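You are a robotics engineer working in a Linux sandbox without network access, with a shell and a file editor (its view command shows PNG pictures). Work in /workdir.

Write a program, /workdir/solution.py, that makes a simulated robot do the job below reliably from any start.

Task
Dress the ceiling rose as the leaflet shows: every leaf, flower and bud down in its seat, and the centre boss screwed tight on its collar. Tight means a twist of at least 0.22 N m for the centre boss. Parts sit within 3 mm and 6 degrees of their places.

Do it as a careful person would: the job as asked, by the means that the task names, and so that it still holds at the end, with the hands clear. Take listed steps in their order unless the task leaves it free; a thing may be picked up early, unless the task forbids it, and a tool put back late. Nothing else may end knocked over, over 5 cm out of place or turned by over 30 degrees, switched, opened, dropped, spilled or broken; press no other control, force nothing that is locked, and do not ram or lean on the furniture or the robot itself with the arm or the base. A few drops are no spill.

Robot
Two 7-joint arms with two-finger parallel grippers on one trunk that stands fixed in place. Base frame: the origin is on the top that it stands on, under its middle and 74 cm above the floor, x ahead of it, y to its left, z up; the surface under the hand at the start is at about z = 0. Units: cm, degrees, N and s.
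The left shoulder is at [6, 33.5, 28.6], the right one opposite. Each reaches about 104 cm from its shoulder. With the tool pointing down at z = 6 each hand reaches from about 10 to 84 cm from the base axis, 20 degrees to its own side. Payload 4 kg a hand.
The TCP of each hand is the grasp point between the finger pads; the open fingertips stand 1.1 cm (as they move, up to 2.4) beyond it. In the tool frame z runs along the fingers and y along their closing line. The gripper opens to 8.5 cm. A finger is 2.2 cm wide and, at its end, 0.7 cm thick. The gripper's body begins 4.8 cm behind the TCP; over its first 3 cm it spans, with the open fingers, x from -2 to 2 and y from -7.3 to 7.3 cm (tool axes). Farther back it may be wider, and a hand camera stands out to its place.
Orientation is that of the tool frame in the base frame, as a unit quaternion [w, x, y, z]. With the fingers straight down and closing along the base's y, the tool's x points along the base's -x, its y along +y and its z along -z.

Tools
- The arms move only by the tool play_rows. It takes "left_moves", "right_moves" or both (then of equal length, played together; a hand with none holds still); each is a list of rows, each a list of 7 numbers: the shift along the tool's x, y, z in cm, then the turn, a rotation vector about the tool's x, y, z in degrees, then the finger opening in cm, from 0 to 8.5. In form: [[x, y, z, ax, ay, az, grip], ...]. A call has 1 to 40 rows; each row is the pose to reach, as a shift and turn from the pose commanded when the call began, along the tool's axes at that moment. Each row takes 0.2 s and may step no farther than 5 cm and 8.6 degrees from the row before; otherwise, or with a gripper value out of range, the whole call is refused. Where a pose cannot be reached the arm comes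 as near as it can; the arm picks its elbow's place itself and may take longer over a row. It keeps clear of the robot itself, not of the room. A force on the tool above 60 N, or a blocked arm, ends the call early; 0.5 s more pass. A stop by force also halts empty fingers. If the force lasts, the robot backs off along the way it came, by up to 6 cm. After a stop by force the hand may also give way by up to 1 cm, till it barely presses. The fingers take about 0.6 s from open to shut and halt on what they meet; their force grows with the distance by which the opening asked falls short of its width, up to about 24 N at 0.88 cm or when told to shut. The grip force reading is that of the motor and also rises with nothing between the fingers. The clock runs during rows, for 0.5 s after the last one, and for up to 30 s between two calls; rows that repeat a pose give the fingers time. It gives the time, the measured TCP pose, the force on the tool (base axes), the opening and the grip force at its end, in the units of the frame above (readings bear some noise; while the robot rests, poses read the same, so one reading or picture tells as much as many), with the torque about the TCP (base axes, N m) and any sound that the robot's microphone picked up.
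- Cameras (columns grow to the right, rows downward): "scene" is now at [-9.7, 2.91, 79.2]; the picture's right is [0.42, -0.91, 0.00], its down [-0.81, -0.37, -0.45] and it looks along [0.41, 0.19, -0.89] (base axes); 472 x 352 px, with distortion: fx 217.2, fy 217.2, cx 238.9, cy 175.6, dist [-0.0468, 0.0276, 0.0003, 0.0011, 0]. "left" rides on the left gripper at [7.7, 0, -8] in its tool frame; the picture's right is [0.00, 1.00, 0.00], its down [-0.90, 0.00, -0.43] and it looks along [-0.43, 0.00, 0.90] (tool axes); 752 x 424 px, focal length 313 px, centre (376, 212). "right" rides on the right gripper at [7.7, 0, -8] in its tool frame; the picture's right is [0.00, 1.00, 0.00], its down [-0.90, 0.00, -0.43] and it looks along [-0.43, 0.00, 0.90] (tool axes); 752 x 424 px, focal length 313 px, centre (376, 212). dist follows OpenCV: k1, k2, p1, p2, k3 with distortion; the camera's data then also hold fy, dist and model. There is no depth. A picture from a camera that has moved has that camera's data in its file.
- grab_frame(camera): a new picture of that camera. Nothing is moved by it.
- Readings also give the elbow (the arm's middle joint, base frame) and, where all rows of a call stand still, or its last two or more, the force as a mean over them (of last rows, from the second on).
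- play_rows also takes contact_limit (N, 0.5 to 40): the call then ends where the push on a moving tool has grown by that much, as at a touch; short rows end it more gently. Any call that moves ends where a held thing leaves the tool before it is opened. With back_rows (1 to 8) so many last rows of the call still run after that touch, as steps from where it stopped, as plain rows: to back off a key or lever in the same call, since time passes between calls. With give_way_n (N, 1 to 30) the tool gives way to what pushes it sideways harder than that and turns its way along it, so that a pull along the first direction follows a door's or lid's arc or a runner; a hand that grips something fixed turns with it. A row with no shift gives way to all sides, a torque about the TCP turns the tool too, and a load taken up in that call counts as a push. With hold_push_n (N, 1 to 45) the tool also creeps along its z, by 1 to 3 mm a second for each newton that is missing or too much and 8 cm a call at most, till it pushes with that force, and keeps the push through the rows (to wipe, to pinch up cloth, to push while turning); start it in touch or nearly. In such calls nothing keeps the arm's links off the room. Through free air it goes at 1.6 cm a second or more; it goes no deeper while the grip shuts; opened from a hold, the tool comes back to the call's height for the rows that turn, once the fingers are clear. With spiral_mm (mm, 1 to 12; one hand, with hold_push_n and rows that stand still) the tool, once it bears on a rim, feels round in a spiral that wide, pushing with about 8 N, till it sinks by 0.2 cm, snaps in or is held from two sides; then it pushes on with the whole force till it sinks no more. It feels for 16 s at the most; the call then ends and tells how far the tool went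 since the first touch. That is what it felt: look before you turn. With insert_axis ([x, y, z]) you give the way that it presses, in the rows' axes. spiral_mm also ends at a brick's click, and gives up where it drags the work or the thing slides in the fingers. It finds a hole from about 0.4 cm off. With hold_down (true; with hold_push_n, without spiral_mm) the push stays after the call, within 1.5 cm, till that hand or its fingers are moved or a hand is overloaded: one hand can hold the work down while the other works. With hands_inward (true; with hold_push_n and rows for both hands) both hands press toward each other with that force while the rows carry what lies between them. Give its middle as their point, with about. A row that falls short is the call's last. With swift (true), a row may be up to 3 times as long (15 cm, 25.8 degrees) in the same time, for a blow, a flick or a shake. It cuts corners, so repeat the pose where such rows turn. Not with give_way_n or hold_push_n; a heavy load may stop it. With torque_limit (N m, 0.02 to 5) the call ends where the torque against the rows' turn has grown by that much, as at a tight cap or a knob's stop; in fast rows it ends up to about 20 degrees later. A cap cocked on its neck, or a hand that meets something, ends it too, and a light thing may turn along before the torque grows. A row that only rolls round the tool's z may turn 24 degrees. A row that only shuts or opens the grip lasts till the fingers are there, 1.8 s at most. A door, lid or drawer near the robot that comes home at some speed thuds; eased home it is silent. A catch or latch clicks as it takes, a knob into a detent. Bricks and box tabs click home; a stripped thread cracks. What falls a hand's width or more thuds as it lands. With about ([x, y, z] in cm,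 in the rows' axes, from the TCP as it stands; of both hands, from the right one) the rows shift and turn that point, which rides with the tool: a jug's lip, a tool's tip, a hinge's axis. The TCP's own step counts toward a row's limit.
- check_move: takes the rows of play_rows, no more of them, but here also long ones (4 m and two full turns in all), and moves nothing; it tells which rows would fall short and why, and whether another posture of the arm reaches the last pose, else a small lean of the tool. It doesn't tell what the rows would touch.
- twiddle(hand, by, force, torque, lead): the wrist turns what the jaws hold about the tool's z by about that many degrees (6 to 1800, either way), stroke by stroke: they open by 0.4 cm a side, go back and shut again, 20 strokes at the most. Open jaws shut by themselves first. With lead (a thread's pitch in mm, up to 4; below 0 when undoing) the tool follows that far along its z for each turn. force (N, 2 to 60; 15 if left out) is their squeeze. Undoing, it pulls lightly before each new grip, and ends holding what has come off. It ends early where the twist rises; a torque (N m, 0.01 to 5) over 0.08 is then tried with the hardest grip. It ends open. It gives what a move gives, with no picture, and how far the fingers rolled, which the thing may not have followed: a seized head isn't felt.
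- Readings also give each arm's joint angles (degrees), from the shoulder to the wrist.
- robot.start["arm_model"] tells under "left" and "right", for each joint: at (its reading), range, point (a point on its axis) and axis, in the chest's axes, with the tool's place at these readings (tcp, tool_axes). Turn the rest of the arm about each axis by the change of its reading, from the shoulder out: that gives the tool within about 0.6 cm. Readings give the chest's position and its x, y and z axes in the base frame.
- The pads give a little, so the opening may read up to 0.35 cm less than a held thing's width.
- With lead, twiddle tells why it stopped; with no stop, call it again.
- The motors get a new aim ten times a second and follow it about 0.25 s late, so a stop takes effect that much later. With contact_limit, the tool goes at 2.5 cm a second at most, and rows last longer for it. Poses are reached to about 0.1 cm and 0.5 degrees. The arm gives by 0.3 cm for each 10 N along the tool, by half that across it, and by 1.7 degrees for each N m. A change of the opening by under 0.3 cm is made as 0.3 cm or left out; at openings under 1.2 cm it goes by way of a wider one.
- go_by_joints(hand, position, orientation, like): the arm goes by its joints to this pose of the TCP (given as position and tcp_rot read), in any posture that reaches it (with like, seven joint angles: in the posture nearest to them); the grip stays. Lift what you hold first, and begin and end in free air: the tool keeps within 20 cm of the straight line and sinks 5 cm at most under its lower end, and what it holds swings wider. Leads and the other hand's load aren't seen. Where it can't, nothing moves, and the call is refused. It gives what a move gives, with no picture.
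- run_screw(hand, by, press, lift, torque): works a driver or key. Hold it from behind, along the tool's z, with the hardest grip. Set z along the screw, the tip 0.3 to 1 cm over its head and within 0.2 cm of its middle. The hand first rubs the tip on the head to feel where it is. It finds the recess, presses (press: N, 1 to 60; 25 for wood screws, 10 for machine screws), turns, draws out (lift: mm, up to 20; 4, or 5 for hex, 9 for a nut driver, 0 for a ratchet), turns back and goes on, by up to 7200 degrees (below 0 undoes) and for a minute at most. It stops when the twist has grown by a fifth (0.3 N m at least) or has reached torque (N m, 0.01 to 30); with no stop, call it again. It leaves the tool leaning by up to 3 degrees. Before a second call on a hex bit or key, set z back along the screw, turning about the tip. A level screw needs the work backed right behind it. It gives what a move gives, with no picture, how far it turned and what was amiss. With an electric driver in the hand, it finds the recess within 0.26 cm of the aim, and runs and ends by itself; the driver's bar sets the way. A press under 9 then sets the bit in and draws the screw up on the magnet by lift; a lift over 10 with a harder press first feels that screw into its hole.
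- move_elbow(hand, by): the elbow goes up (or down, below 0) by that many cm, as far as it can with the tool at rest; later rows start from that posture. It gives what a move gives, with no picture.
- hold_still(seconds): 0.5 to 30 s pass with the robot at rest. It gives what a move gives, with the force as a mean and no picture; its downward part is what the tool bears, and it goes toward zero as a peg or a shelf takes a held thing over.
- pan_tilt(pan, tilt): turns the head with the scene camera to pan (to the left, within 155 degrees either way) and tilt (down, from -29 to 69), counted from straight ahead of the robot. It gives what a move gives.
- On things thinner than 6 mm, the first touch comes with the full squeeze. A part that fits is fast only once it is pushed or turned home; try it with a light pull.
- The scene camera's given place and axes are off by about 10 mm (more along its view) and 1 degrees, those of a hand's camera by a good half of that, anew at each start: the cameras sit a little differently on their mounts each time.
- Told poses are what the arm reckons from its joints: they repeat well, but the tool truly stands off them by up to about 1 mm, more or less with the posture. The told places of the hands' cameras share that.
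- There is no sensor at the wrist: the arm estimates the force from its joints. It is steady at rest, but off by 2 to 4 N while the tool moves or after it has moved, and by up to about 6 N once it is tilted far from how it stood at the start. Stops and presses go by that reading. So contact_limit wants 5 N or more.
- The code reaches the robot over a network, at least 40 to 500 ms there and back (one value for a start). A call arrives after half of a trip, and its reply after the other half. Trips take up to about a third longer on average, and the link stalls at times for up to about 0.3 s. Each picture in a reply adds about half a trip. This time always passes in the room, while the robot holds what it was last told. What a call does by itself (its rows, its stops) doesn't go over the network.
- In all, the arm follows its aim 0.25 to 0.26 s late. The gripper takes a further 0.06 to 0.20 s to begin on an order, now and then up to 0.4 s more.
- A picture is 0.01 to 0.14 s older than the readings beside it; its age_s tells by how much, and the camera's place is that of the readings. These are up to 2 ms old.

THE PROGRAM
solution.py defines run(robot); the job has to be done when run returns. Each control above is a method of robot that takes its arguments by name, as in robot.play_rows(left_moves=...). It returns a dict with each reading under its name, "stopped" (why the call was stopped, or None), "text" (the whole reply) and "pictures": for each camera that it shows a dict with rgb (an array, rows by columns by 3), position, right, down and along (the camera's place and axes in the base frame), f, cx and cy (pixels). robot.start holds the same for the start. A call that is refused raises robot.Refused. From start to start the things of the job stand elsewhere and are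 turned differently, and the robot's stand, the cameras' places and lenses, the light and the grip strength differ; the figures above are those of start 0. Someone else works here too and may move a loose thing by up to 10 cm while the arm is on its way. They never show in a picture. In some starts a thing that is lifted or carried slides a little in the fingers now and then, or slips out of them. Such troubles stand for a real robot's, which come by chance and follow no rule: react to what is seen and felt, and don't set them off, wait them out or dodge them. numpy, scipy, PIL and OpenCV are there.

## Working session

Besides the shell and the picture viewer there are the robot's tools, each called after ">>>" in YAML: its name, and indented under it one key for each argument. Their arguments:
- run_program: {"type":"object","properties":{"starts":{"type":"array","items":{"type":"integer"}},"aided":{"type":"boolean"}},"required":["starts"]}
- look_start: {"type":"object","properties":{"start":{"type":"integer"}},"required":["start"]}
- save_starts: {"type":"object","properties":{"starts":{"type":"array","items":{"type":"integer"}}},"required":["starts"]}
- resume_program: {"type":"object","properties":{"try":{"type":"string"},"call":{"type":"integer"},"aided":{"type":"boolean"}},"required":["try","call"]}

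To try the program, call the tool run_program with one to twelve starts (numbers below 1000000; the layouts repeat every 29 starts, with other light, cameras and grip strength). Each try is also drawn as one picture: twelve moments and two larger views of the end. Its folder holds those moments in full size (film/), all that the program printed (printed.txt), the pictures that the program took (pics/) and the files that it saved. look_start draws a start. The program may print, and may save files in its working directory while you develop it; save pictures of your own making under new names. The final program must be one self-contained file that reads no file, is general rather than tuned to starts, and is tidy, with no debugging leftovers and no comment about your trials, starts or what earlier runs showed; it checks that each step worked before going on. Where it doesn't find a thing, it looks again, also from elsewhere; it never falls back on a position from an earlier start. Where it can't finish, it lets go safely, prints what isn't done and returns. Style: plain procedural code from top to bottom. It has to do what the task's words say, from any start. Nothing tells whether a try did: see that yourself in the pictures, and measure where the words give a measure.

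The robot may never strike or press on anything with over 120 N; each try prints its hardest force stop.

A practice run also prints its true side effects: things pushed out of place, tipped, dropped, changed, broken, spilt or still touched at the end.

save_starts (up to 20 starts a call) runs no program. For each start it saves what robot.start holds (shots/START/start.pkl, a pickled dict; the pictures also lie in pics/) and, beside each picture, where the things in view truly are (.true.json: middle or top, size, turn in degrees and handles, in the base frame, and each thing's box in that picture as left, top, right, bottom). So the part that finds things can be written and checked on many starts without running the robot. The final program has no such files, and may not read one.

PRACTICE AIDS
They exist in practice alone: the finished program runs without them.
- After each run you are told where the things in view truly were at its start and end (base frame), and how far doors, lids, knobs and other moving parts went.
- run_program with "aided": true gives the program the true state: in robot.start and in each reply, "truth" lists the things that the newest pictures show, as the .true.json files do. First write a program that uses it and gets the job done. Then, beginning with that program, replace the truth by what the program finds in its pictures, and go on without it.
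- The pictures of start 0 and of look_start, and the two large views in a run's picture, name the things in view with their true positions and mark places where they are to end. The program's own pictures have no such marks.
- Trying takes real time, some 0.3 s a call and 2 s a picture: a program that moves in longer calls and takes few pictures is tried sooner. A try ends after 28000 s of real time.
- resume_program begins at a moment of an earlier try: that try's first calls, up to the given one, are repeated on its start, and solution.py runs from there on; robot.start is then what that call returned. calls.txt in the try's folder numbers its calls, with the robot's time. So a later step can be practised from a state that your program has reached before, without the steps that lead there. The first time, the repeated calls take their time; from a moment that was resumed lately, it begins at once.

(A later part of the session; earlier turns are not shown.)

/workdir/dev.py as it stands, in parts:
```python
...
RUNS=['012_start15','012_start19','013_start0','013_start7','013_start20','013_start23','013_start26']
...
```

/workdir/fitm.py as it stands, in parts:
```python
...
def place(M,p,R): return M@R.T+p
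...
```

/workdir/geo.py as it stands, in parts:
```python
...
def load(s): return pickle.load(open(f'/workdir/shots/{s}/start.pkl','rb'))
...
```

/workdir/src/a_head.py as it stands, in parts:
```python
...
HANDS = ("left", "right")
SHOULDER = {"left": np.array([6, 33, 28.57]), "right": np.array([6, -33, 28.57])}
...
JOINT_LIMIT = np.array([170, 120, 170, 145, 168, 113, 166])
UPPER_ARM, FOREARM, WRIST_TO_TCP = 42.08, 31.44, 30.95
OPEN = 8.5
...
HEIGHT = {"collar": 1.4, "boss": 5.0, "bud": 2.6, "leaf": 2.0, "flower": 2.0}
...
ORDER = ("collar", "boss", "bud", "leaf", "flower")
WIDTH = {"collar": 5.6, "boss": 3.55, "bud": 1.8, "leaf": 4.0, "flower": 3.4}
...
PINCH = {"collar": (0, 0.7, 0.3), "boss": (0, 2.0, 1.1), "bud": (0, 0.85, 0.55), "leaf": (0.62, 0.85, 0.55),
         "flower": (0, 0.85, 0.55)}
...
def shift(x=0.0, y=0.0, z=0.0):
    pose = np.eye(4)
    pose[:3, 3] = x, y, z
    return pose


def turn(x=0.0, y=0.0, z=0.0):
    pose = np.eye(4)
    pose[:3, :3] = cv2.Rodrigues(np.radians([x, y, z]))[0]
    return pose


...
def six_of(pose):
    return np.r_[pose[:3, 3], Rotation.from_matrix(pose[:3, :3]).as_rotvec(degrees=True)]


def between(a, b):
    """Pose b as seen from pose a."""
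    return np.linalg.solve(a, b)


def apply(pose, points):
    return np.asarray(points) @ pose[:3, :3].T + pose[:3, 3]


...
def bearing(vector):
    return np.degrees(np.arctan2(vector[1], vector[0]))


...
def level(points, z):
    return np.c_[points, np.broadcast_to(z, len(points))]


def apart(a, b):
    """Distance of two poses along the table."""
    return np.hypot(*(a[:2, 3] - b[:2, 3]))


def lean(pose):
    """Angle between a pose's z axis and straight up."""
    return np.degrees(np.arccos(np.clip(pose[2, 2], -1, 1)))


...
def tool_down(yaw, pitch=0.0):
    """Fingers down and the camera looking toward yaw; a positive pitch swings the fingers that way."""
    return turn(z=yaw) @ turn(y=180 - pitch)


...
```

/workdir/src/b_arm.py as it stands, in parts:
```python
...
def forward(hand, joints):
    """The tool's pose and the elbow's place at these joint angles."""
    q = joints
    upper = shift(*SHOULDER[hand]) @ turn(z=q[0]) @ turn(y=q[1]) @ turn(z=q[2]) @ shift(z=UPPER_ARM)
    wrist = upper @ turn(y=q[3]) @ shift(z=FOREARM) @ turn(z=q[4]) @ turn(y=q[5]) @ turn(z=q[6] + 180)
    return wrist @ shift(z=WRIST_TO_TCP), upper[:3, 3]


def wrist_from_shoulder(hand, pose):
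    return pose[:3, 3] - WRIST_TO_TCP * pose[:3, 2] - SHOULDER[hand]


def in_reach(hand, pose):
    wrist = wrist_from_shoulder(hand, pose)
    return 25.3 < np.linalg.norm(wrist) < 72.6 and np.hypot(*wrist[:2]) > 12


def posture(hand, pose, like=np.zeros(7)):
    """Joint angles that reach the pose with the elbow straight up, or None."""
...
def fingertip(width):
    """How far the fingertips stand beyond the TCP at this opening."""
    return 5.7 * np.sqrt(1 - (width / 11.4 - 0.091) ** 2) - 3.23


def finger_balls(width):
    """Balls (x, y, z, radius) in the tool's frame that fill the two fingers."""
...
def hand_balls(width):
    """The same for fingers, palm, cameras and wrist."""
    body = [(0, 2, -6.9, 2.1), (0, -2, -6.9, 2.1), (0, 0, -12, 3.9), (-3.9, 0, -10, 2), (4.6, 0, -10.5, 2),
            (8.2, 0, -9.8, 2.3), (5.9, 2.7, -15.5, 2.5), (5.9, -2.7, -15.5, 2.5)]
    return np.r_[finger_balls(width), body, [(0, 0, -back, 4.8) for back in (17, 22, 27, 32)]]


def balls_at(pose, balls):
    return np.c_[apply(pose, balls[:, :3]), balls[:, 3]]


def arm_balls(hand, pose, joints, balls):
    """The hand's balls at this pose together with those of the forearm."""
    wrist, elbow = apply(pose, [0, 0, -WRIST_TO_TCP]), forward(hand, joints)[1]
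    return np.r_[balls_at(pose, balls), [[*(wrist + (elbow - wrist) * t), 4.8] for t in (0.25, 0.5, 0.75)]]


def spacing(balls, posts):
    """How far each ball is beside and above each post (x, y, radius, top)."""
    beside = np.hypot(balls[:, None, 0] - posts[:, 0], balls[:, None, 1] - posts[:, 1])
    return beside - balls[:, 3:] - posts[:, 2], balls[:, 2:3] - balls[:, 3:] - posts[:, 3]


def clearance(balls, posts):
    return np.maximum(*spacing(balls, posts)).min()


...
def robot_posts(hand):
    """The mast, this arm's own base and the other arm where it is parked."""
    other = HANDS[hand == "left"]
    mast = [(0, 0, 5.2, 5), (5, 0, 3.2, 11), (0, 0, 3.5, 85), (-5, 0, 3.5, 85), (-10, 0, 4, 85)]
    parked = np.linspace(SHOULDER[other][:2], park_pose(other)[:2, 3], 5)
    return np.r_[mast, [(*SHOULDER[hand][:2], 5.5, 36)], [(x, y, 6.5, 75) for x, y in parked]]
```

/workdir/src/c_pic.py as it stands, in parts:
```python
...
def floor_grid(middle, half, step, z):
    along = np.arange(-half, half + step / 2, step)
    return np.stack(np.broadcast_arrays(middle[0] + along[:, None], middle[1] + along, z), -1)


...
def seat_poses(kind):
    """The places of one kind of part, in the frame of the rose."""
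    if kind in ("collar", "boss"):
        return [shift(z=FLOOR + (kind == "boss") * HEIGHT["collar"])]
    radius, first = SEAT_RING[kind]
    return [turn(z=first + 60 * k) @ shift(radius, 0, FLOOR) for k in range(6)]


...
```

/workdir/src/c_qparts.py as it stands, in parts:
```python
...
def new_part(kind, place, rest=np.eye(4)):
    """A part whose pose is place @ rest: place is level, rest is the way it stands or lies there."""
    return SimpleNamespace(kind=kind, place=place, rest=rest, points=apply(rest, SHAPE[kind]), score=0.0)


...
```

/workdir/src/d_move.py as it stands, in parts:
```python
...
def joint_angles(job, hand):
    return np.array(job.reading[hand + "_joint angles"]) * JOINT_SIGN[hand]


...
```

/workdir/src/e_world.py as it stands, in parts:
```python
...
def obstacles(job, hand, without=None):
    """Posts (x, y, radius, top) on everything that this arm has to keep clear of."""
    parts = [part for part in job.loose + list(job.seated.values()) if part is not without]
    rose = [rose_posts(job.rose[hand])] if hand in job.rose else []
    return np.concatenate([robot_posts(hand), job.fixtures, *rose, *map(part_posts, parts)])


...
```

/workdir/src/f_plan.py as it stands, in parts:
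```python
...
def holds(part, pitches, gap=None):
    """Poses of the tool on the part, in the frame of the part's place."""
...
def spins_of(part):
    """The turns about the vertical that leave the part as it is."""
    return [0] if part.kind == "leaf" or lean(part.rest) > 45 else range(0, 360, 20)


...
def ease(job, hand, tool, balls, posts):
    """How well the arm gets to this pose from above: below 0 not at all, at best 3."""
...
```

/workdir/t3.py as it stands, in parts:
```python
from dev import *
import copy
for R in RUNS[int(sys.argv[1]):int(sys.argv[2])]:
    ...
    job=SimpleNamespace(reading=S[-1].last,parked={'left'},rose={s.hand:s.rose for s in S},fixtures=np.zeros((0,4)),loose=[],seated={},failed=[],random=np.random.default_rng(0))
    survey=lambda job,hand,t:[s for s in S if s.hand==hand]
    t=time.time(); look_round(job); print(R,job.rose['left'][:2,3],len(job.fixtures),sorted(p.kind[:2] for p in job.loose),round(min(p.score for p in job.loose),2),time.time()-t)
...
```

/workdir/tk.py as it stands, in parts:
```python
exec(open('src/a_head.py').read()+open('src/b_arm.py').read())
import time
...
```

```bash
cd /workdir; export OMP_NUM_THREADS=1; sed -i 's/^import copy/import dev/; s/^    survey=lambda/    dev.survey=lambda/' t3.py; (timeout 500 python3 t3.py 0 4 > v/o1.txt 2>&1 &  timeout 500 python3 t3.py 4 7 > v/o2.txt 2>&1; wait); cat v/o1.txt v/o2.txt | sed 's/   / /g; s/  / /g; s/pitch /p/g; s/(.[a-z]*., \([0-9]\))/#\1/g'
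```

```text
012_start15 [18.971 15.057] 198 ['bo', 'bu', 'bu', 'bu', 'bu', 'bu', 'bu', 'co', 'fl', 'fl', 'fl', 'fl', 'fl', 'fl', 'le', 'le', 'le', 'le', 'le', 'le'] 0.83 3.782538890838623
 collar l [17. 62.] p8 #0 2.5 0.1s; boss l [36. 53.] p26 [-11. 30.] 0 1.0s; boss r [-11. 30.] p0 #0 2.9 0.0s; bud r [ 44. -17.] p0 #5 5.1 0.2s; bud r [36. -4.] p0 #1 4.9 0.2s; bud r [28. -4.] p0 #4 4.7 0.2s; bud l [ 7. -7.] p16 #0 2.5 0.5s; bud r [-2. 11.] p45 [ 10. -15.] 0 0.5s; bud r [ 10. -15.] p16 #3 3.9 0.2s; bud r [-9. -8.] p30 [ 10. -15.] 0 0.3s; bud r [ 10. -15.] p16 #2 3.8 0.1s; leaf l [ 1. 65.] p0 #5 3.5 0.0s; leaf l [29. 42.] p8 #4 3.4 0.1s; leaf l [15. 37.] p45 [25. 39.] 0 0.2s; leaf r [25. 39.] p8 #1 3.1 0.1s; leaf l [19. 48.] p15 [25. 39.] 0 0.8s; leaf r [25. 39.] p16 #0 3.3 0.1s; leaf l [-7. 40.] p30 [-11. 39.] 0 0.1s; leaf r [-11. 39.] p8 #3 1.9 0.0s;NO PLAN leaf [array([-5.603, 20.971])]
 flower r [27. -9.] p0 #5 3.2 0.2s; flower r [17. -3.] p0 #0 3.2 0.2s; flower r [37. 1.] p0 #1 3.0 0.1s; flower l [ 24. -20.] p0 #4 2.3 0.1s; flower r [ 19. -16.] p8 #3 3.0 0.1s; flower l [ 0. -19.] p30 [ 13. -12.] 0 0.2s; flower r [ 13. -12.] p16 #2 2.5 0.1s;
012_start19 [ 34.025 -20.067] 196 ['bo', 'bu', 'bu', 'bu', 'bu', 'bu', 'bu', 'co', 'fl', 'fl', 'fl', 'fl', 'fl', 'fl', 'le', 'le', 'le', 'le', 'le', 'le'] 0.88 6.274285793304443
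 collar r [48. 7.] p0 #0 3.3 0.1s; boss r [11. 3.] p15 [19. 1.] 0 0.2s; boss r [19. 1.] p26 [13. 13.] 0 0.1s; boss r [13. 13.] p0 #0 5.1 0.1s; bud r [ 48. -38.] p0 #1 5.1 0.4s; bud r [ 37. -55.] p0 #5 5.1 0.3s; bud r [ 35. -51.] p0 #2 4.8 0.2s; bud r [ 22. -62.] p0 #0 4.2 0.1s; bud r [ 36. -41.] p0 #4 4.0 0.1s; bud r [ 30. -38.] p0 #3 3.3 0.0s; leaf r [31. 26.] p0 #0 4.4 0.0s; leaf r [38. 17.] p0 #1 4.4 0.0s; leaf r [25. 9.] p0 #5 4.4 0.0s; leaf r [36. 6.] p0 #4 4.3 0.0s; leaf r [54. 17.] p0 #2 3.8 0.0s;NO PLAN leaf [array([ 4.959, -16.836])]
 flower r [ 51. -51.] p0 #0 3.2 0.2s; flower r [ 54. -60.] p0 #1 3.2 0.1s; flower r [ 28. -67.] p0 #5 3.2 0.1s; flower r [ 30. -45.] p0 #2 3.2 0.1s; flower r [ 19. -46.] p16 #4 3.7 0.2s; flower l [ 15. -25.] p16 #3 2.2 0.1s;
013_start0 [28.961 24.953] 198 ['bo', 'bu', 'bu', 'bu', 'bu', 'bu', 'bu', 'co', 'fl', 'fl', 'fl', 'fl', 'fl', 'fl', 'le', 'le', 'le', 'le', 'le', 'le'] 0.88 2.654446601867676
 collar l [48. 48.] p0 #0 1.6 0.0s; boss l [35. 56.] p26 [35. 52.] 0 0.1s; boss l [35. 52.] p0 #0 4.3 0.0s; bud l [43. -0.] p0 #0 5.1 0.2s; bud l [ 20. -17.] p0 #5 4.8 0.2s; bud r [26. -5.] p0 #3 4.4 0.1s; bud l [ 4. -15.] p16 #1 4.2 0.4s; bud r [6. 7.] p30 [-1. 16.] 0 0.7s; bud l [-1. 16.] p16 #4 3.2 0.3s;NO PLAN bud [array([11.207, 23.664])]
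 leaf l [50. 61.] p0 #0 4.4 0.0s; leaf l [26. 65.] p0 #5 4.4 0.0s; leaf l [15. 75.] p0 #4 4.3 0.0s; leaf l [11. 56.] p16 #1 4.2 0.1s;NO PLAN leaf [array([21.958, 44.616]), array([-0.006, 45.345])]
 flower l [37. 1.] p0 #0 3.2 0.2s; flower r [22. -0.] p0 #4 3.2 0.2s; flower r [ 22. -12.] p0 #3 3.4 0.1s; flower r [39. 8.] p0 #5 2.9 0.1s; flower r [10. 13.] p8 #2 3.7 0.2s; flower l [10. -7.] p8 #1 2.3 0.1s;
013_start7 [33.946 -9.888] 215 ['bo', 'bu', 'bu', 'bu', 'bu', 'bu', 'bu', 'co', 'fl', 'fl', 'fl', 'fl', 'fl', 'fl', 'le', 'le', 'le', 'le', 'le', 'le'] 0.94 3.230414867401123
 collar r [15. 21.] p0 #0 3.1 0.0s; boss l [38. 24.] p26 [34. 23.] 0 0.1s; boss l [34. 23.] p0 #0 5.1 0.0s; bud r [ 51. -42.] p0 #1 4.4 0.2s; bud r [ 36. -46.] p0 #4 5.1 0.2s; bud r [ 41. -29.] p0 #3 4.0 0.1s; bud r [ 38. -30.] p0 #5 4.8 0.1s; bud l [ 24. -38.] p8 #2 4.1 0.2s; bud r [ 54. -24.] p8 #0 2.1 0.1s; leaf r [40. 14.] p0 #0 4.4 0.0s; leaf r [24. 12.] p0 #4 4.4 0.0s; leaf r [50. 16.] p0 #5 4.4 0.0s; leaf r [26. 35.] p0 #2 4.2 0.0s; leaf l [38. 35.] p0 #1 3.7 0.0s;NO PLAN leaf [array([ 4.755, 15.039])]
 flower l [ 31. -33.] p0 #4 3.8 0.2s; flower r [ 39. -40.] p0 #3 3.1 0.2s; flower r [ 52. -34.] p0 #2 3.3 0.1s; flower r [ 40. -53.] p0 #0 3.2 0.1s; flower l [ 17. -30.] p16 #1 2.3 0.3s; flower r [ 14. -38.] p30 [ 25. -34.] 0 0.2s; flower l [ 25. -34.] p0 #5 2.4 0.0s;
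013_start20 [ 28.949 -15.021] 219 ['bo', 'bu', 'bu', 'bu', 'bu', 'bu', 'bu', 'co', 'fl', 'fl', 'fl', 'fl', 'fl', 'fl', 'le', 'le', 'le', 'le', 'le', 'le'] 0.79 3.3526535034179688
 collar r [44. 9.] p0 #0 3.2 0.1s; boss l [48. 21.] p26 [47. 18.] 0 0.1s; boss l [47. 18.] p0 #0 5.1 0.1s; bud r [ 40. -40.] p0 #5 4.4 0.2s; bud r [ 34. -36.] p0 #1 5.0 0.2s; bud r [ 31. -45.] p0 #2 4.7 0.1s; bud l [ 23. -37.] p8 #4 4.3 0.3s; bud l [ 48. -12.] p8 #3 4.3 0.2s;NO PLAN bud [array([ 4.77 , -40.375])]
 leaf l [43. 33.] p0 #1 4.4 0.0s; leaf l [31. 10.] p0 #0 4.4 0.0s; leaf l [15. 6.] p0 #2 4.3 0.0s; leaf r [22. 20.] p0 #5 3.6 0.0s;NO PLAN leaf [array([ 5.945, 20.594]), array([ 1.952, -13.622])]
 flower r [ 41. -56.] p0 #5 3.9 0.2s; flower r [ 27. -64.] p0 #0 3.9 0.2s; flower r [ 41. -48.] p0 #1 3.2 0.1s; flower r [ 12. -62.] p0 #2 3.1 0.1s; flower r [ 51. -45.] p8 #3 3.1 0.1s; flower r [ 7. -52.] p16 #4 3.7 0.1s;
013_start23 [34.  0.037] 206 ['bo', 'bu', 'bu', 'bu', 'bu', 'bu', 'bu', 'co', 'fl', 'fl', 'fl', 'fl', 'fl', 'fl', 'le', 'le', 'le', 'le', 'le', 'le'] 0.91 2.8177478313446045
 collar r [47. 24.] p0 #0 3.2 0.1s; boss l [43. 33.] p26 [43. 24.] 0 0.1s; boss l [43. 24.] p0 #0 5.1 0.1s; bud l [ 17. -19.] p0 #1 5.0 0.2s; bud l [ 30. -28.] p0 #5 4.9 0.2s; bud l [ 24. -26.] p0 #3 5.0 0.2s; bud r [ 34. -46.] p0 #0 3.6 0.1s; bud r [51. -2.] p0 #2 3.2 0.1s; bud l [ 18. -37.] p30 [ 34. -30.] 0 0.4s; bud l [ 34. -30.] p0 #4 4.2 0.0s; leaf l [32. 43.] p0 #1 4.3 0.0s; leaf l [34. 31.] p0 #2 4.2 0.0s; leaf r [21. 21.] p0 #4 3.7 0.0s; leaf r [12. 10.] p0 #5 4.4 0.0s; leaf l [20. 44.] p16 #3 3.0 0.1s; leaf r [19. 34.] p30 [25. 24.] 0 0.1s; leaf r [25. 24.] p0 #0 4.3 0.0s; flower r [ 46. -24.] p0 #4 3.2 0.2s; flower r [ 34. -20.] p0 #1 3.1 0.2s; flower l [ 26. -20.] p0 #0 2.5 0.1s; flower l [ 26.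 -34.] p0 #5 3.1 0.1s; flower r [ 61. -28.] p16 #2 2.4 0.3s; flower r [ 15. -45.] p30 [ 25. -24.] 0 0.2s; flower l [ 25. -24.] p0 #3 2.4 0.1s;
013_start26 [33.983 4.954] 196 ['bo', 'bu', 'bu', 'bu', 'bu', 'bu', 'bu', 'co', 'fl', 'fl', 'fl', 'fl', 'fl', 'fl', 'le', 'le', 'le', 'le', 'le', 'le'] 0.91 3.8077054023742676
 collar l [60. 23.] p0 #0 2.5 0.0s; boss l [46. 37.] p26 [46. 35.] 0 0.1s; boss l [46. 35.] p0 #0 5.1 0.0s; bud l [ 45. -19.] p0 #1 5.0 0.3s; bud l [ 38. -14.] p0 #5 5.0 0.2s; bud r [ 37. -37.] p0 #3 4.4 0.2s; bud r [ 52. -14.] p8 #2 3.6 0.4s; bud r [ 52. -26.] p8 #0 1.8 0.3s; bud r [10. -2.] p16 #4 3.0 0.2s; leaf r [38. 28.] p0 #1 4.4 0.0s; leaf r [28. 30.] p0 #5 4.4 0.0s; leaf l [45. 55.] p0 #3 3.8 0.0s; leaf l [35. 41.] p0 #4 4.3 0.0s; leaf r [15. 23.] p16 #2 3.7 0.1s; leaf l [15. 39.] p30 [25. 29.] 0 0.1s; leaf r [25. 29.] p0 #0 3.6 0.0s; flower r [ 44. -31.] p0 #1 3.2 0.2s; flower r [ 40. -23.] p0 #0 3.2 0.2s; flower r [ 51. -19.] p0 #3 2.7 0.2s; flower l [ 22. -28.] p0 #2 2.5 0.1s; flower l [ 20. -20.] p0 #5 3.2 0.1s; flower l [ 11. -21.] p16 #4 3.3 0.2s;
```

```bash
cd /workdir; export OMP_NUM_THREADS=1; python3 - <<'E'
s=open('src/b_arm.py').read()
s=s.replace('''    """The hand's balls at this pose together with those of the forearm."""
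    wrist, elbow = apply(pose, [0, 0, -WRIST_TO_TCP]), forward(hand, joints)[1]
    return np.r_[balls_at(pose, balls), [[*(wrist + (elbow - wrist) * t), 4.8] for t in (0.25, 0.5, 0.75)]]''','''    """The hand's balls at this pose together with those of the arm."""
    wrist, elbow = apply(pose, [0, 0, -WRIST_TO_TCP]), forward(hand, joints)[1]
    links = np.r_[np.linspace(wrist, elbow, 6)[1:], np.linspace(elbow, SHOULDER[hand], 7)[1:4]]
    return np.r_[balls_at(pose, balls), level(links, 4.8)]''')
open('src/b_arm.py','w').write(s)
E
cat > t4.py <<'E'
from dev import *
for R,kind,xy in (('013_start20','bud',(4.8,-40.4)),('013_start0','bud',(11.2,23.7)),('013_start0','leaf',(22,44.6)),('013_start0','leaf',(0,45.3)),('013_start7','leaf',(4.8,15))):
    job=pickle.load(open('v/job_'+R+'.pkl','rb')); p=min(job.loose,key=lambda p:apart(p.place,shift(*xy)))
    print(R,kind,p.place[:2,3],round(bearing(p.place[:,0])))
    for hand in HANDS:
        posts=obstacles(job,hand,p); balls=np.r_[hand_balls(WIDTH[kind]+1.3)]
        for pitch in (0,-15,-30,-45,-60,15,30,45):
            best=[]
            for hold in holds(p,[pitch],0.3):
                for sp in spins_of(p):
                    T=p.place@turn(z=sp)@hold; q=posture(hand,T)
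                    if q is None: continue
                    a=arm_balls(hand,T,q,balls); c=np.maximum(*spacing(a,posts)); i,j=np.unravel_index(c.argmin(),c.shape)
                    best.append((round(c.min(),1),round(ease(job,hand,T,balls,posts),1),sp,i,posts[j].round(1).tolist()))
            if best: print('  ',hand,pitch,len(best),max(best))
E
python3 t4.py
```

```text
013_start20 bud [  4.77  -40.375] 171
   left -15 8 (np.float64(-6.8), np.float64(-8.2), 340, np.int64(31), [8.1, -40.7, 6.5, 75.0])
   left -30 8 (np.float64(-6.7), np.float64(-8.3), 300, np.int64(32), [6.0, -33.0, 6.5, 75.0])
   left -45 8 (np.float64(-6.6), np.float64(-7.2), 340, np.int64(41), [-5.0, 0.0, 3.5, 85.0])
   left -60 7 (np.float64(-5.8), np.float64(-6.8), 340, np.int64(41), [-10.0, 0.0, 4.0, 85.0])
   left 15 7 (np.float64(-5.8), np.float64(-7.3), 140, np.int64(27), [8.1, -40.7, 6.5, 75.0])
   left 30 7 (np.float64(-6.4), np.float64(-7.1), 160, np.int64(41), [0.0, 0.0, 3.5, 85.0])
   left 45 7 (np.float64(-6.2), -1, 20, np.int64(27), [8.1, -40.7, 6.5, 75.0])
   right -45 4 (np.float64(-0.4), -1, 140, np.int64(2), [6.0, -33.0, 5.5, 36.0])
   right -60 7 (np.float64(-0.5), -1, 160, np.int64(6), [6.0, -33.0, 5.5, 36.0])
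   right 45 8 (np.float64(0.6), np.float64(1.5), 260, np.int64(0), [6.0, -33.0, 5.5, 36.0])
013_start0 bud [11.207 23.664] 104
   left -30 1 (np.float64(0.3), -1, 160, np.int64(9), [19.8, 22.5, 4.5, 3.0])
   left -45 5 (np.float64(0.3), np.float64(-0.3), 260, np.int64(10), [19.8, 27.4, 4.5, 3.0])
   left -60 9 (np.float64(0.5), np.float64(-0.5), 100, np.int64(23), [6.0, 33.0, 5.5, 36.0])
   left 30 4 (np.float64(0.3), np.float64(-0.3), 340, np.int64(21), [19.8, 22.5, 4.5, 3.0])
   left 45 9 (np.float64(-0.2), np.float64(-0.8), 20, np.int64(29), [29.0, 25.0, 14.0, 2.6])
   right 0 17 (np.float64(-0.7), np.float64(-6.1), 60, np.int64(23), [6.0, 33.0, 6.5, 75.0])
   right -15 17 (np.float64(-1.2), np.float64(-1.8), 240, np.int64(30), [6.0, 33.0, 6.5, 75.0])
   right -30 17 (np.float64(0.8), np.float64(-0.2), 260, np.int64(11), [6.0, 33.0, 6.5, 75.0])
   right -45 13 (np.float64(0.3), np.float64(-0.3), 260, np.int64(10), [20.0, 27.4, 4.5, 3.0])
   right -60 11 (np.float64(-0.7), np.float64(-1.3), 180, np.int64(10), [20.0, 22.5, 4.5, 3.0])
   right 15 17 (np.float64(1.1), np.float64(-1.6), 60, np.int64(23), [6.0, 33.0, 6.5, 75.0])
   right 30 16 (np.float64(0.8), np.float64(-0.2), 80, np.int64(23), [6.0, 33.0, 6.5, 75.0])
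   right 45 12 (np.float64(-0.2), np.float64(-0.8), 20, np.int64(21), [19.7, 24.9, 4.5, 3.0])
013_start0 leaf [21.958 44.616] 20
   left 15 1 (np.float64(1.0), np.float64(1.6), 0, np.int64(3), [23.1, 38.7, 1.5, 0.6])
   left 30 1 (np.float64(1.1), np.float64(1.5), 0, np.int64(10), [26.5, 34.1, 4.5, 3.0])
   left 45 1 (np.float64(1.1), np.float64(1.5), 0, np.int64(10), [29.0, 25.0, 14.0, 2.6])
   right -30 1 (np.float64(-9.9), np.float64(-11.8), 0, np.int64(36), [6.0, 33.0, 6.5, 75.0])
   right -45 1 (np.float64(-9.4), np.float64(-11.1), 0, np.int64(33), [8.1, 40.7, 6.5, 75.0])
   right -60 1 (np.float64(-9.7), np.float64(-10.3), 0, np.int64(32), [8.1, 40.7, 6.5, 75.0])
   right 30 1 (np.float64(-9.9), np.float64(-11.8), 0, np.int64(36), [6.0, 33.0, 6.5, 75.0])
   right 45 1 (np.float64(-9.4), np.float64(-11.1), 0, np.int64(33), [8.1, 40.7, 6.5, 75.0])
013_start0 leaf [-0.006 45.345] -89
   left 30 1 (np.float64(4.0), np.float64(2.7), 0, np.int64(43), [6.0, 33.0, 5.5, 36.0])
   left 45 1 (np.float64(3.6), np.float64(1.9), 0, np.int64(11), [10.2, 55.9, 2.0, 2.0])
   right -15 1 (np.float64(-5.4), np.float64(-7.5), 0, np.int64(36), [6.0, 33.0, 6.5, 75.0])
   right -30 1 (np.float64(-5.8), np.float64(-7.5), 0, np.int64(11), [8.1, 40.7, 6.5, 75.0])
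   right -45 1 (np.float64(-5.6), np.float64(-6.8), 0, np.int64(11), [8.1, 40.7, 6.5, 75.0])
   right -60 1 (np.float64(-5.9), np.float64(-7.5), 0, np.int64(30), [6.0, 33.0, 6.5, 75.0])
   right 45 1 (np.float64(-5.6), np.float64(-6.8), 0, np.int64(23), [8.1, 40.7, 6.5, 75.0])
013_start7 leaf [ 4.755 15.039] -127
   left -15 1 (np.float64(-0.6), -1, 0, np.int64(35), [0.0, 0.0, 3.5, 85.0])
   left -30 1 (np.float64(-6.9), -1, 0, np.int64(35), [-5.0, 0.0, 3.5, 85.0])
   left 15 1 (np.float64(-1.0), np.float64(-1.6), 0, np.int64(31), [0.0, 0.0, 3.5, 85.0])
   left 30 1 (np.float64(-6.9), np.float64(-7.9), 0, np.int64(35), [-5.0, 0.0, 3.5, 85.0])
   left 45 1 (np.float64(-6.9), np.float64(-8.2), 0, np.int64(33), [-5.0, 0.0, 3.5, 85.0])
   right 0 2 (np.float64(-3.4), np.float64(-4.0), 0, np.int64(39), [0.0, 0.0, 3.5, 85.0])
   right -15 2 (np.float64(-0.3), np.float64(-1.8), 0, np.int64(40), [0.0, 0.0, 3.5, 85.0])
   right -30 2 (np.float64(-1.6), np.float64(-2.7), 0, np.int64(35), [6.0, 33.0, 6.5, 75.0])
   right -45 2 (np.float64(-1.6), np.float64(-2.7), 0, np.int64(33), [6.0, 33.0, 6.5, 75.0])
   right -60 1 (np.float64(-6.6), np.float64(-7.3), 0, np.int64(32), [-5.0, 0.0, 3.5, 85.0])
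   right 15 2 (np.float64(-0.3), np.float64(-1.8), 0, np.int64(40), [0.0, 0.0, 3.5, 85.0])
   right 30 2 (np.float64(-1.6), np.float64(-3.1), 0, np.int64(31), [6.0, 33.0, 6.5, 75.0])
   right 45 2 (np.float64(-2.0), np.float64(-2.7), 0, np.int64(31), [6.0, 33.0, 6.5, 75.0])
```

```bash
cd /workdir; export OMP_NUM_THREADS=1; cat > src/f_plan.py <<'E'


# ---------------------------------------------------------------- choosing a grasp

def pinch(width, x, z, gap, spin, pitch):
    """A hold: the pads on the spot (x, 0, z) of a part's place, the fingertips' lower corner at the height gap."""
    slope = np.radians(pitch)
    aside = 0.7 * np.clip(pitch / 40, -1, 1) if z < 1.2 else 0
    depth = (z - gap - (1.1 - abs(aside)) * abs(np.sin(slope))) / np.cos(slope)
    tool = shift(x, 0, z) @ tool_down(spin, pitch) @ shift(-aside, 0, depth - fingertip(width))
    return SimpleNamespace(tool=tool, width=width, pitch=pitch)


def seating_holds(kind):
    pitches = (0,) if kind == "boss" else (0, -8, 8, -16, 16, -24)
    return [pinch(WIDTH[kind], *PINCH[kind], spin, pitch) for pitch in pitches for spin in ((0, 180) if kind == "leaf" else (0,))]


def stand_up_holds(part):
    """Holds on a lying part from the side of its tip, which still clear the table once it has been tipped upright."""
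    x = PINCH[part.kind][1] - HEIGHT[part.kind] / 2
    return [pinch(WIDTH[part.kind], x, WIDTH[part.kind] / 2, 0.45, 180, pitch) for pitch in (32, 26, 38)]


def fetching_holds(part):
    """Every hold that will do to move the part to another place on the table."""
    x, z, _ = PINCH[part.kind]
    if lean(part.rest) > 45:
        ways = [(WIDTH[part.kind], z - HEIGHT[part.kind] / 2, WIDTH[part.kind] / 2, 0.4, spin) for spin in (0, 180)]
    elif part.kind == "leaf":
        ways = [(4.0, x, z, 0.3, spin) for spin in (0, 180, 14, -14, 166, -166)] + [(7.6, 0, z, 0.3, spin) for spin in (90, -90)]
    else:
        ways = [(WIDTH[part.kind], x, z, z - 0.55, 0)]
    return [pinch(*way, pitch) for pitch in (0, -10, 10, -20, 20, -30, 30, -38, 38, -46, 45, -55) for way in ways]


def spins_of(part):
    """The turns about the vertical that leave the part as it is."""
    return [0] if part.kind == "leaf" or lean(part.rest) > 45 else range(0, 360, 15)


def ease(job, hand, tool, balls, posts):
    """How well the arm gets to this pose from above: below 0 not at all, at best 3."""
    above = shift(z=4.5) @ tool
    if not (in_reach(hand, tool) and in_reach(hand, above)):
        return -1
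    postures = posture(hand, tool), posture(hand, above)
    if any(joints is None for joints in postures) or np.ptp(postures, axis=0).max() > 45:
        return -1
    if any(who == hand and apart(pose, tool) < 2 and np.linalg.norm(six_of(between(pose, tool))[3:]) < 20 for who, pose in job.failed):
        return -1
    arm = arm_balls(hand, tool, postures[0], balls)
    small, large = arm[arm[:, 3] <= 1], arm[arm[:, 3] > 1]
    near = posts[np.hypot(*(posts[:, :2] - tool[:2, 3]).T) - posts[:, 2] < 12]
    room = min(clearance(small, near[near[:, 3] > (small[:, 2] - small[:, 3]).min() - 0.1]), clearance(large, posts) - 0.4,
               (large[:, 2] - large[:, 3]).min() - 0.4)
    span = np.linalg.norm(wrist_from_shoulder(hand, tool))
    slack = min((JOINT_LIMIT - np.abs(postures)).min() / 10, (72.6 - span) / 5, 1)
    return room - 0.1 if room < 0.1 else min(room, 2) + slack - 0.1


def easiest(job, hand, place, spins, hold, spare, posts):
    """The ease and the best turn of this place, for the hold with the fingers open by so much to spare."""
    balls = np.r_[hand_balls(min(OPEN, hold.width + spare)), finger_balls(hold.width)]
    best = -1, None
    for turned in (place @ turn(z=spin) for spin in spins):
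        score = ease(job, hand, turned @ hold.tool, balls, posts)
        if score > 0:
            score += 0.3 - np.abs(posture(hand, turned @ hold.tool) - joint_angles(job, hand)).max() / 1200
            best = max(best, (score, turned), key=lambda option: option[0])
    return best


def best_pick(job, hand, part, hold, posts):
    score, place = easiest(job, hand, part.place, spins_of(part), hold, 1.3, posts)
    return SimpleNamespace(score=score, hand=hand, part=part, place=place, hold=hold, rest=part.rest, seat=None)


def ways_to_seat(job, kind, numbers):
    """For each hand and hold, the easiest of these seats to put a part in; the best ways first."""
    ways, spins = [], spins_of(new_part(kind, np.eye(4)))
    for hand in HANDS:
        posts = obstacles(job, hand)
        for hold in seating_holds(kind):
            options = [(*easiest(job, hand, job.rose[hand] @ seat_poses(kind)[number], spins, hold, 0.8, posts), number)
                       for number in numbers]
            score, goal, number = max(options, key=lambda option: option[0])
            if score > 0:
                ways.append(SimpleNamespace(score=score, hand=hand, hold=hold, goal=goal, seat=(kind, number)))
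    return sorted(ways, key=lambda way: abs(way.hold.pitch) / 12 - way.score)


def plan_direct(job, parts, ways):
    """The easiest move that takes one of these parts straight to a seat, or None."""
    best = None
    for part in parts:
        posts = {hand: obstacles(job, hand, part) for hand in HANDS}
        for way in ways if lean(part.rest) < 45 else []:
            extra = 0.6 * (way.hand not in job.parked) - abs(way.hold.pitch) / 12
            if best is not None and min(way.score, 1.6) + 0.2 * (way.score + 3.3) + extra < best.score + 0.1:
                continue
            plan = best_pick(job, way.hand, part, way.hold, posts[way.hand])
            if plan.score > 0:
                plan.score = min(way.score, plan.score, 1.6) + 0.2 * (way.score + plan.score) + extra
                plan.goal, plan.seat = way.goal, way.seat
                best = plan if best is None or plan.score > best.score else best
    return best


def free_spots(job, part):
    """Places on the table to set the part down at, the roomiest and nearest first."""
    posts = np.r_[obstacles(job, "left", part), robot_posts("right")[5:6]]
    middle = job.rose["left"][:3, 3]
    spots = floor_grid(middle, 48, 4, 0).reshape(-1, 3)
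    spots = spots[np.abs(spots[:, 0] - middle[0]) < 25]
    room = (spacing(level(spots, 0), posts)[0] - 0.4 * posts[:, 3].clip(0, 15)).min(1)
    distance = np.linalg.norm(spots - part.place[:3, 3], axis=1) + np.linalg.norm(spots - middle, axis=1)
    return [shift(*spots[index]) for index in np.argsort(distance / 25 - np.minimum(room, 6)) if room[index] > 3.3]


def plan_by_table(job, part, holds, rest, good):
    """A move that leaves the part elsewhere on the table, resting as asked, where good(part) holds; or None."""
    posts = {hand: obstacles(job, hand, part) for hand in HANDS}
    picks = [best_pick(job, hand, part, hold, posts[hand]) for hand in HANDS for hold in holds]
    picks = sorted((pick for pick in picks if pick.score > 0), key=lambda pick: abs(pick.hold.pitch) / 30 - pick.score)
    spots, verdicts = free_spots(job, part), {}
    for plan in picks[:3] + picks[3::4][:3]:
        tool = rest @ between(part.rest, plan.hold.tool)
        balls = hand_balls(min(OPEN, plan.hold.width + 1.3))
        for number, spot in enumerate(spots):
            for spin in job.random.permutation(range(0, 360, 30)):
                there = new_part(part.kind, spot @ turn(z=spin), rest)
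                key = number, spin * (len(spins_of(there)) == 1)
                if verdicts.get(key, True) and ease(job, plan.hand, there.place @ tool, balls, posts[plan.hand]) > 1.2:
                    verdicts[key] = good(there, posts)
                    if verdicts[key]:
                        plan.goal, plan.rest = there.place, rest
                        return plan
    return None


def plan_next(job, kind, numbers):
    """The next move for this kind of part: to a seat if that can be done, else to a better place on the table."""
    parts, ways = [part for part in job.loose if part.kind == kind], ways_to_seat(job, kind, numbers)

    def ready(part, posts):
        return any(best_pick(job, way.hand, part, way.hold, posts[way.hand]).score > 1.2 for way in ways[:4])

    def handy(part, posts):
        holds = stand_up_holds(part)[:1] if lean(part.rest) > 45 else seating_holds(kind)[:1]
        return any(best_pick(job, hand, part, hold, posts[hand]).score > 2 for hand in HANDS for hold in holds)
    plan = plan_direct(job, parts, ways)
    if plan is not None and plan.score > 0.6:
        return plan
    for part in parts if ways else []:
        upright = stand_up_holds(part) if lean(part.rest) > 45 else fetching_holds(part)
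        by_table = plan_by_table(job, part, upright, np.eye(4), ready)
        if by_table is not None and (plan is None or by_table.score > 1.5):
            return by_table
    for part in parts if ways else []:
        plan = plan or plan_by_table(job, part, fetching_holds(part), part.rest, handy)
    return plan
E
python3 - <<'E'
s=open('/workdir/src/b_arm.py').read()
s=s.replace("return np.maximum(*spacing(balls, posts)).min()","return np.maximum(*spacing(balls, posts)).min(initial=np.inf)")
open('/workdir/src/b_arm.py','w').write(s)
E
cat > t3.py <<'E'
from dev import *
for R in RUNS[int(sys.argv[1]):int(sys.argv[2])]:
    job=pickle.load(open('v/job_'+R+'.pkl','rb')); print(R,job.rose['left'][:2,3].round()); T=time.time()
    for kind in ORDER:
        for _ in range(14):
            seats=[n for n in range(len(seat_poses(kind))) if (kind,n) not in job.seated]
            if not seats: break
            t=time.time(); p=plan_next(job,kind,seats)
            if p is None: print('NO PLAN',kind,seats,[q.place[:2,3] for q in job.loose if q.kind==kind]); break
            if p.seat is None or p.hold.pitch or p.score<1.5: print(kind,p.hand[0],p.place[:2,3].round(),'p%d w%.0f'%(p.hold.pitch,p.hold.width),'#%d'%p.seat[1] if p.seat else p.goal[:2,3].round(),round(p.score,1),'%.0fs'%(time.time()-t),end='; ')
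            job.loose=[q for q in job.loose if q is not p.part]; q=new_part(kind,p.goal,p.rest); job.parked={HANDS[p.hand=='left']}
            if p.seat: job.seated[p.seat]=q
            else: job.loose.append(q)
    print(round(time.time()-T))
E
(timeout 500 python3 t3.py 0 3 > v/o1.txt 2>&1 &  timeout 500 python3 t3.py 3 7 > v/o2.txt 2>&1; wait); cat v/o1.txt v/o2.txt | sed 's/   / /g; s/  / /g'
```

```text
012_start15 [19. 15.]
collar l [17. 62.] p8 w6 #0 1.8 0s; boss l [36. 53.] p26 w4 [ 35. -21.] 3.2 0s; bud r [-9. -8.] p16 w2 #0 1.8 1s; bud l [ 7. -7.] p16 w2 #2 1.1 0s; bud l [-2. 11.] p30 w2 [ 11. -13.] 2.2 0s; bud r [ 11. -13.] p8 w2 #3 1.9 0s; leaf l [29. 42.] p8 w4 #4 2.5 0s; leaf l [19. 48.] p20 w4 [27. 39.] 3.2 0s; leaf r [27. 39.] p-8 w4 #0 2.0 0s; leaf l [15. 37.] p45 w4 [23. 35.] 2.0 0s; leaf l [-7. 40.] p30 w4 [23. 39.] 3.1 0s; leaf r [23. 39.] p8 w4 #3 1.8 0s; leaf l [-6. 21.] p30 w8 [31. 39.] 2.9 0s; leaf r [31. 39.] p-16 w4 #2 1.2 0s; flower r [ 24. -20.] p8 w3 #4 2.4 0s; flower r [ 19. -16.] p-8 w3 #3 2.3 0s; flower r [ 0. -19.] p-24 w3 #2 0.7 0s; 7
012_start19 [ 34. -20.]
boss r [11. 3.] p20 w4 [18. 16.] 2.9 0s; boss l [18. 16.] p26 w4 [18. 16.] 3.1 0s; leaf l [ 5. -17.] p-20 w8 [ 10. -12.] 2.2 0s; flower r [ 19. -46.] p16 w3 #3 1.7 0s; flower l [ 15. -25.] p8 w3 #4 1.5 0s; 7
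013_start0 [29. 25.]
collar l [48. 48.] p8 w6 #0 2.0 0s; boss l [35. 56.] p26 w4 [33. 49.] 3.2 0s; bud l [ 4. -15.] p16 w2 #4 2.0 0s; bud r [11. 24.] p16 w2 #3 1.1 0s; bud r [6. 7.] p16 w2 #2 1.6 0s; leaf l [11. 56.] p16 w4 #1 1.9 0s; leaf l [22. 45.] p20 w4 [29. -7.] 2.3 1s; leaf l [-0. 45.] p30 w4 [29. -7.] 3.0 1s; flower r [10. 13.] p-8 w3 #2 2.2 0s; 7
013_start7 [ 34. -10.]
boss l [38. 24.] p26 w4 [34. 22.] 3.1 0s; bud l [ 24. -38.] p-8 w2 #2 2.1 0s; leaf r [ 5. 15.] p20 w8 [10. 14.] 3.1 0s; flower l [ 17. -30.] p8 w3 #3 1.7 0s; flower r [ 14. -38.] p38 w3 [ 26. -34.] 3.1 0s; 8
013_start20 [ 29. -15.]
boss l [48. 21.] p26 w4 [41. 9.] 2.2 0s; bud l [ 23. -37.] p8 w2 #4 2.1 0s; bud r [ 5. -40.] p38 w2 [ 29. -39.] 1.3 0s; bud r [ 29. -39.] p8 w2 #3 2.6 0s; leaf l [ 6. 21.] p-55 w8 [17. 9.] 2.5 0s; leaf r [ 2. -14.] p-46 w8 [17. 9.] 2.7 0s; flower r [ 7. -52.] p16 w3 #3 1.6 0s; flower r [ 51. -45.] p16 w3 #4 1.5 0s; 7
013_start23 [34. 0.]
boss l [43. 33.] p26 w4 [46. 28.] 3.1 0s; bud l [ 18. -37.] p16 w2 #4 1.4 0s; leaf r [19. 34.] p8 w4 #3 1.9 0s; leaf l [20. 44.] p16 w4 #2 1.2 0s; flower r [ 15. -45.] p-24 w3 #4 1.0 0s; 8
013_start26 [34. 5.]
boss l [46. 37.] p26 w4 [46. 37.] 3.1 0s; bud r [10. -2.] p16 w2 #4 1.7 0s; leaf r [15. 23.] p-16 w4 #3 1.4 0s; leaf l [15. 39.] p38 w4 [26. 29.] 3.2 0s; 8
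```

```bash
cd /workdir; cat ex3.py | tail -40; cat runs/010_start11/printed.txt | cut -c1-420 | head -40; grep -i -E "twid|tw" runs/009_start11/printed.txt | cut -c1-420 | head
```

```text
def run(robot):
    init(robot); h='left'
    C=np.array([34.15,-0.03])
    grip(h,0); rep(h,'grip'); snap(h,'t0')
    p,R=st.cmd[h]
    for k in range(1,13):
        play(h,[(p,R@rv([0,0,1],k*1.0))]*3)
        l=st.last; print(k,l['left_ft_torque'],np.round(err(h)[1],2),l['left_width'],l['stopped'],[ (a,l[a]) for a in l if 'sound' in a or 'hear' in a])
    snap(h,'t1')
    grip(h,5.2); rep(h,'open'); snap(h,'t2')
    for tq in (0.35,0.5,0.7,1.0):
        r=note(robot.twiddle(hand=h,by=200,force=15,torque=tq,lead=1.5)); print(tq,r['text'].split('head pan')[1],r['left_position'],r['left_ft_torque']); snap(h,f't{tq}')
grip: t=267.3 p=[34.07, -0.07, 7.49] w=3.53 gf=22.8 F=[0.5, 0.9, 0.1] T=[0.0, 0.3, -0.05] stop=None {}
1 [-0.26, 0.08, 0.39] [-0.    0.01  0.68] 3.53 None []
2 [-0.26, -0.06, 0.4] [-0.02  0.27  0.5 ] 3.53 None []
3 [-0.21, -0.27, 0.31] [0.04 0.18 0.58] 3.53 None []
4 [0.11, 0.15, 0.16] [0.04 0.18 0.5 ] 3.53 None []
5 [-0.01, -0.05, 0.04] [0.04 0.18 0.32] 3.56 None []
6 [0.0, -0.21, 0.2] [0.04 0.19 0.4 ] 3.56 None []
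7 [-0.12, -0.22, 0.34] [0.04 0.19 0.32] 3.56 None []
8 [-0.3, -0.23, 0.24] [0.04 0.2  0.45] 3.56 None []
9 [-0.29, -0.11, 0.24] [0.04 0.2  0.37] 3.56 None []
10 [-0.33, 0.16, 0.3] [0.04 0.21 0.19] 3.56 None []
11 [-0.06, 0.4, 0.13] [0.04 0.22 0.47] 3.56 None []
12 [-0.16, 0.26, 0.19] [ 0.14 -0.24  0.04] 3.61 None []
open: t=284.5 p=[34.11, -0.05, 7.48] w=5.24 gf=0.1 F=[2.2, 0.3, 0.5] T=[-0.12, 0.28, 0.06] stop=None {}
0.35 , tilt: [3.5, 66.0]
fingers rolled: 17.0
strokes: 2
stopped: the twist at the wrist rose to the torque asked for [34.13, -0.06, 7.49] [0.02, -0.01, 0.03]
0.5 , tilt: [3.5, 66.0]
fingers rolled: 200.0
strokes: 3 [34.24, 0.02, 7.53] [-0.14, 0.05, -0.08]
0.7 , tilt: [3.5, 66.0]
fingers rolled: 200.0
strokes: 3 [33.8, -0.12, 7.58] [-0.07, 0.09, -0.17]
1.0 , tilt: [3.5, 66.0]
fingers rolled: 200.0
strokes: 2 [34.19, -0.11, 7.67] [-0.23, 0.24, 0.02]
stopped: the twist at the wrist rose to the torque asked for
```

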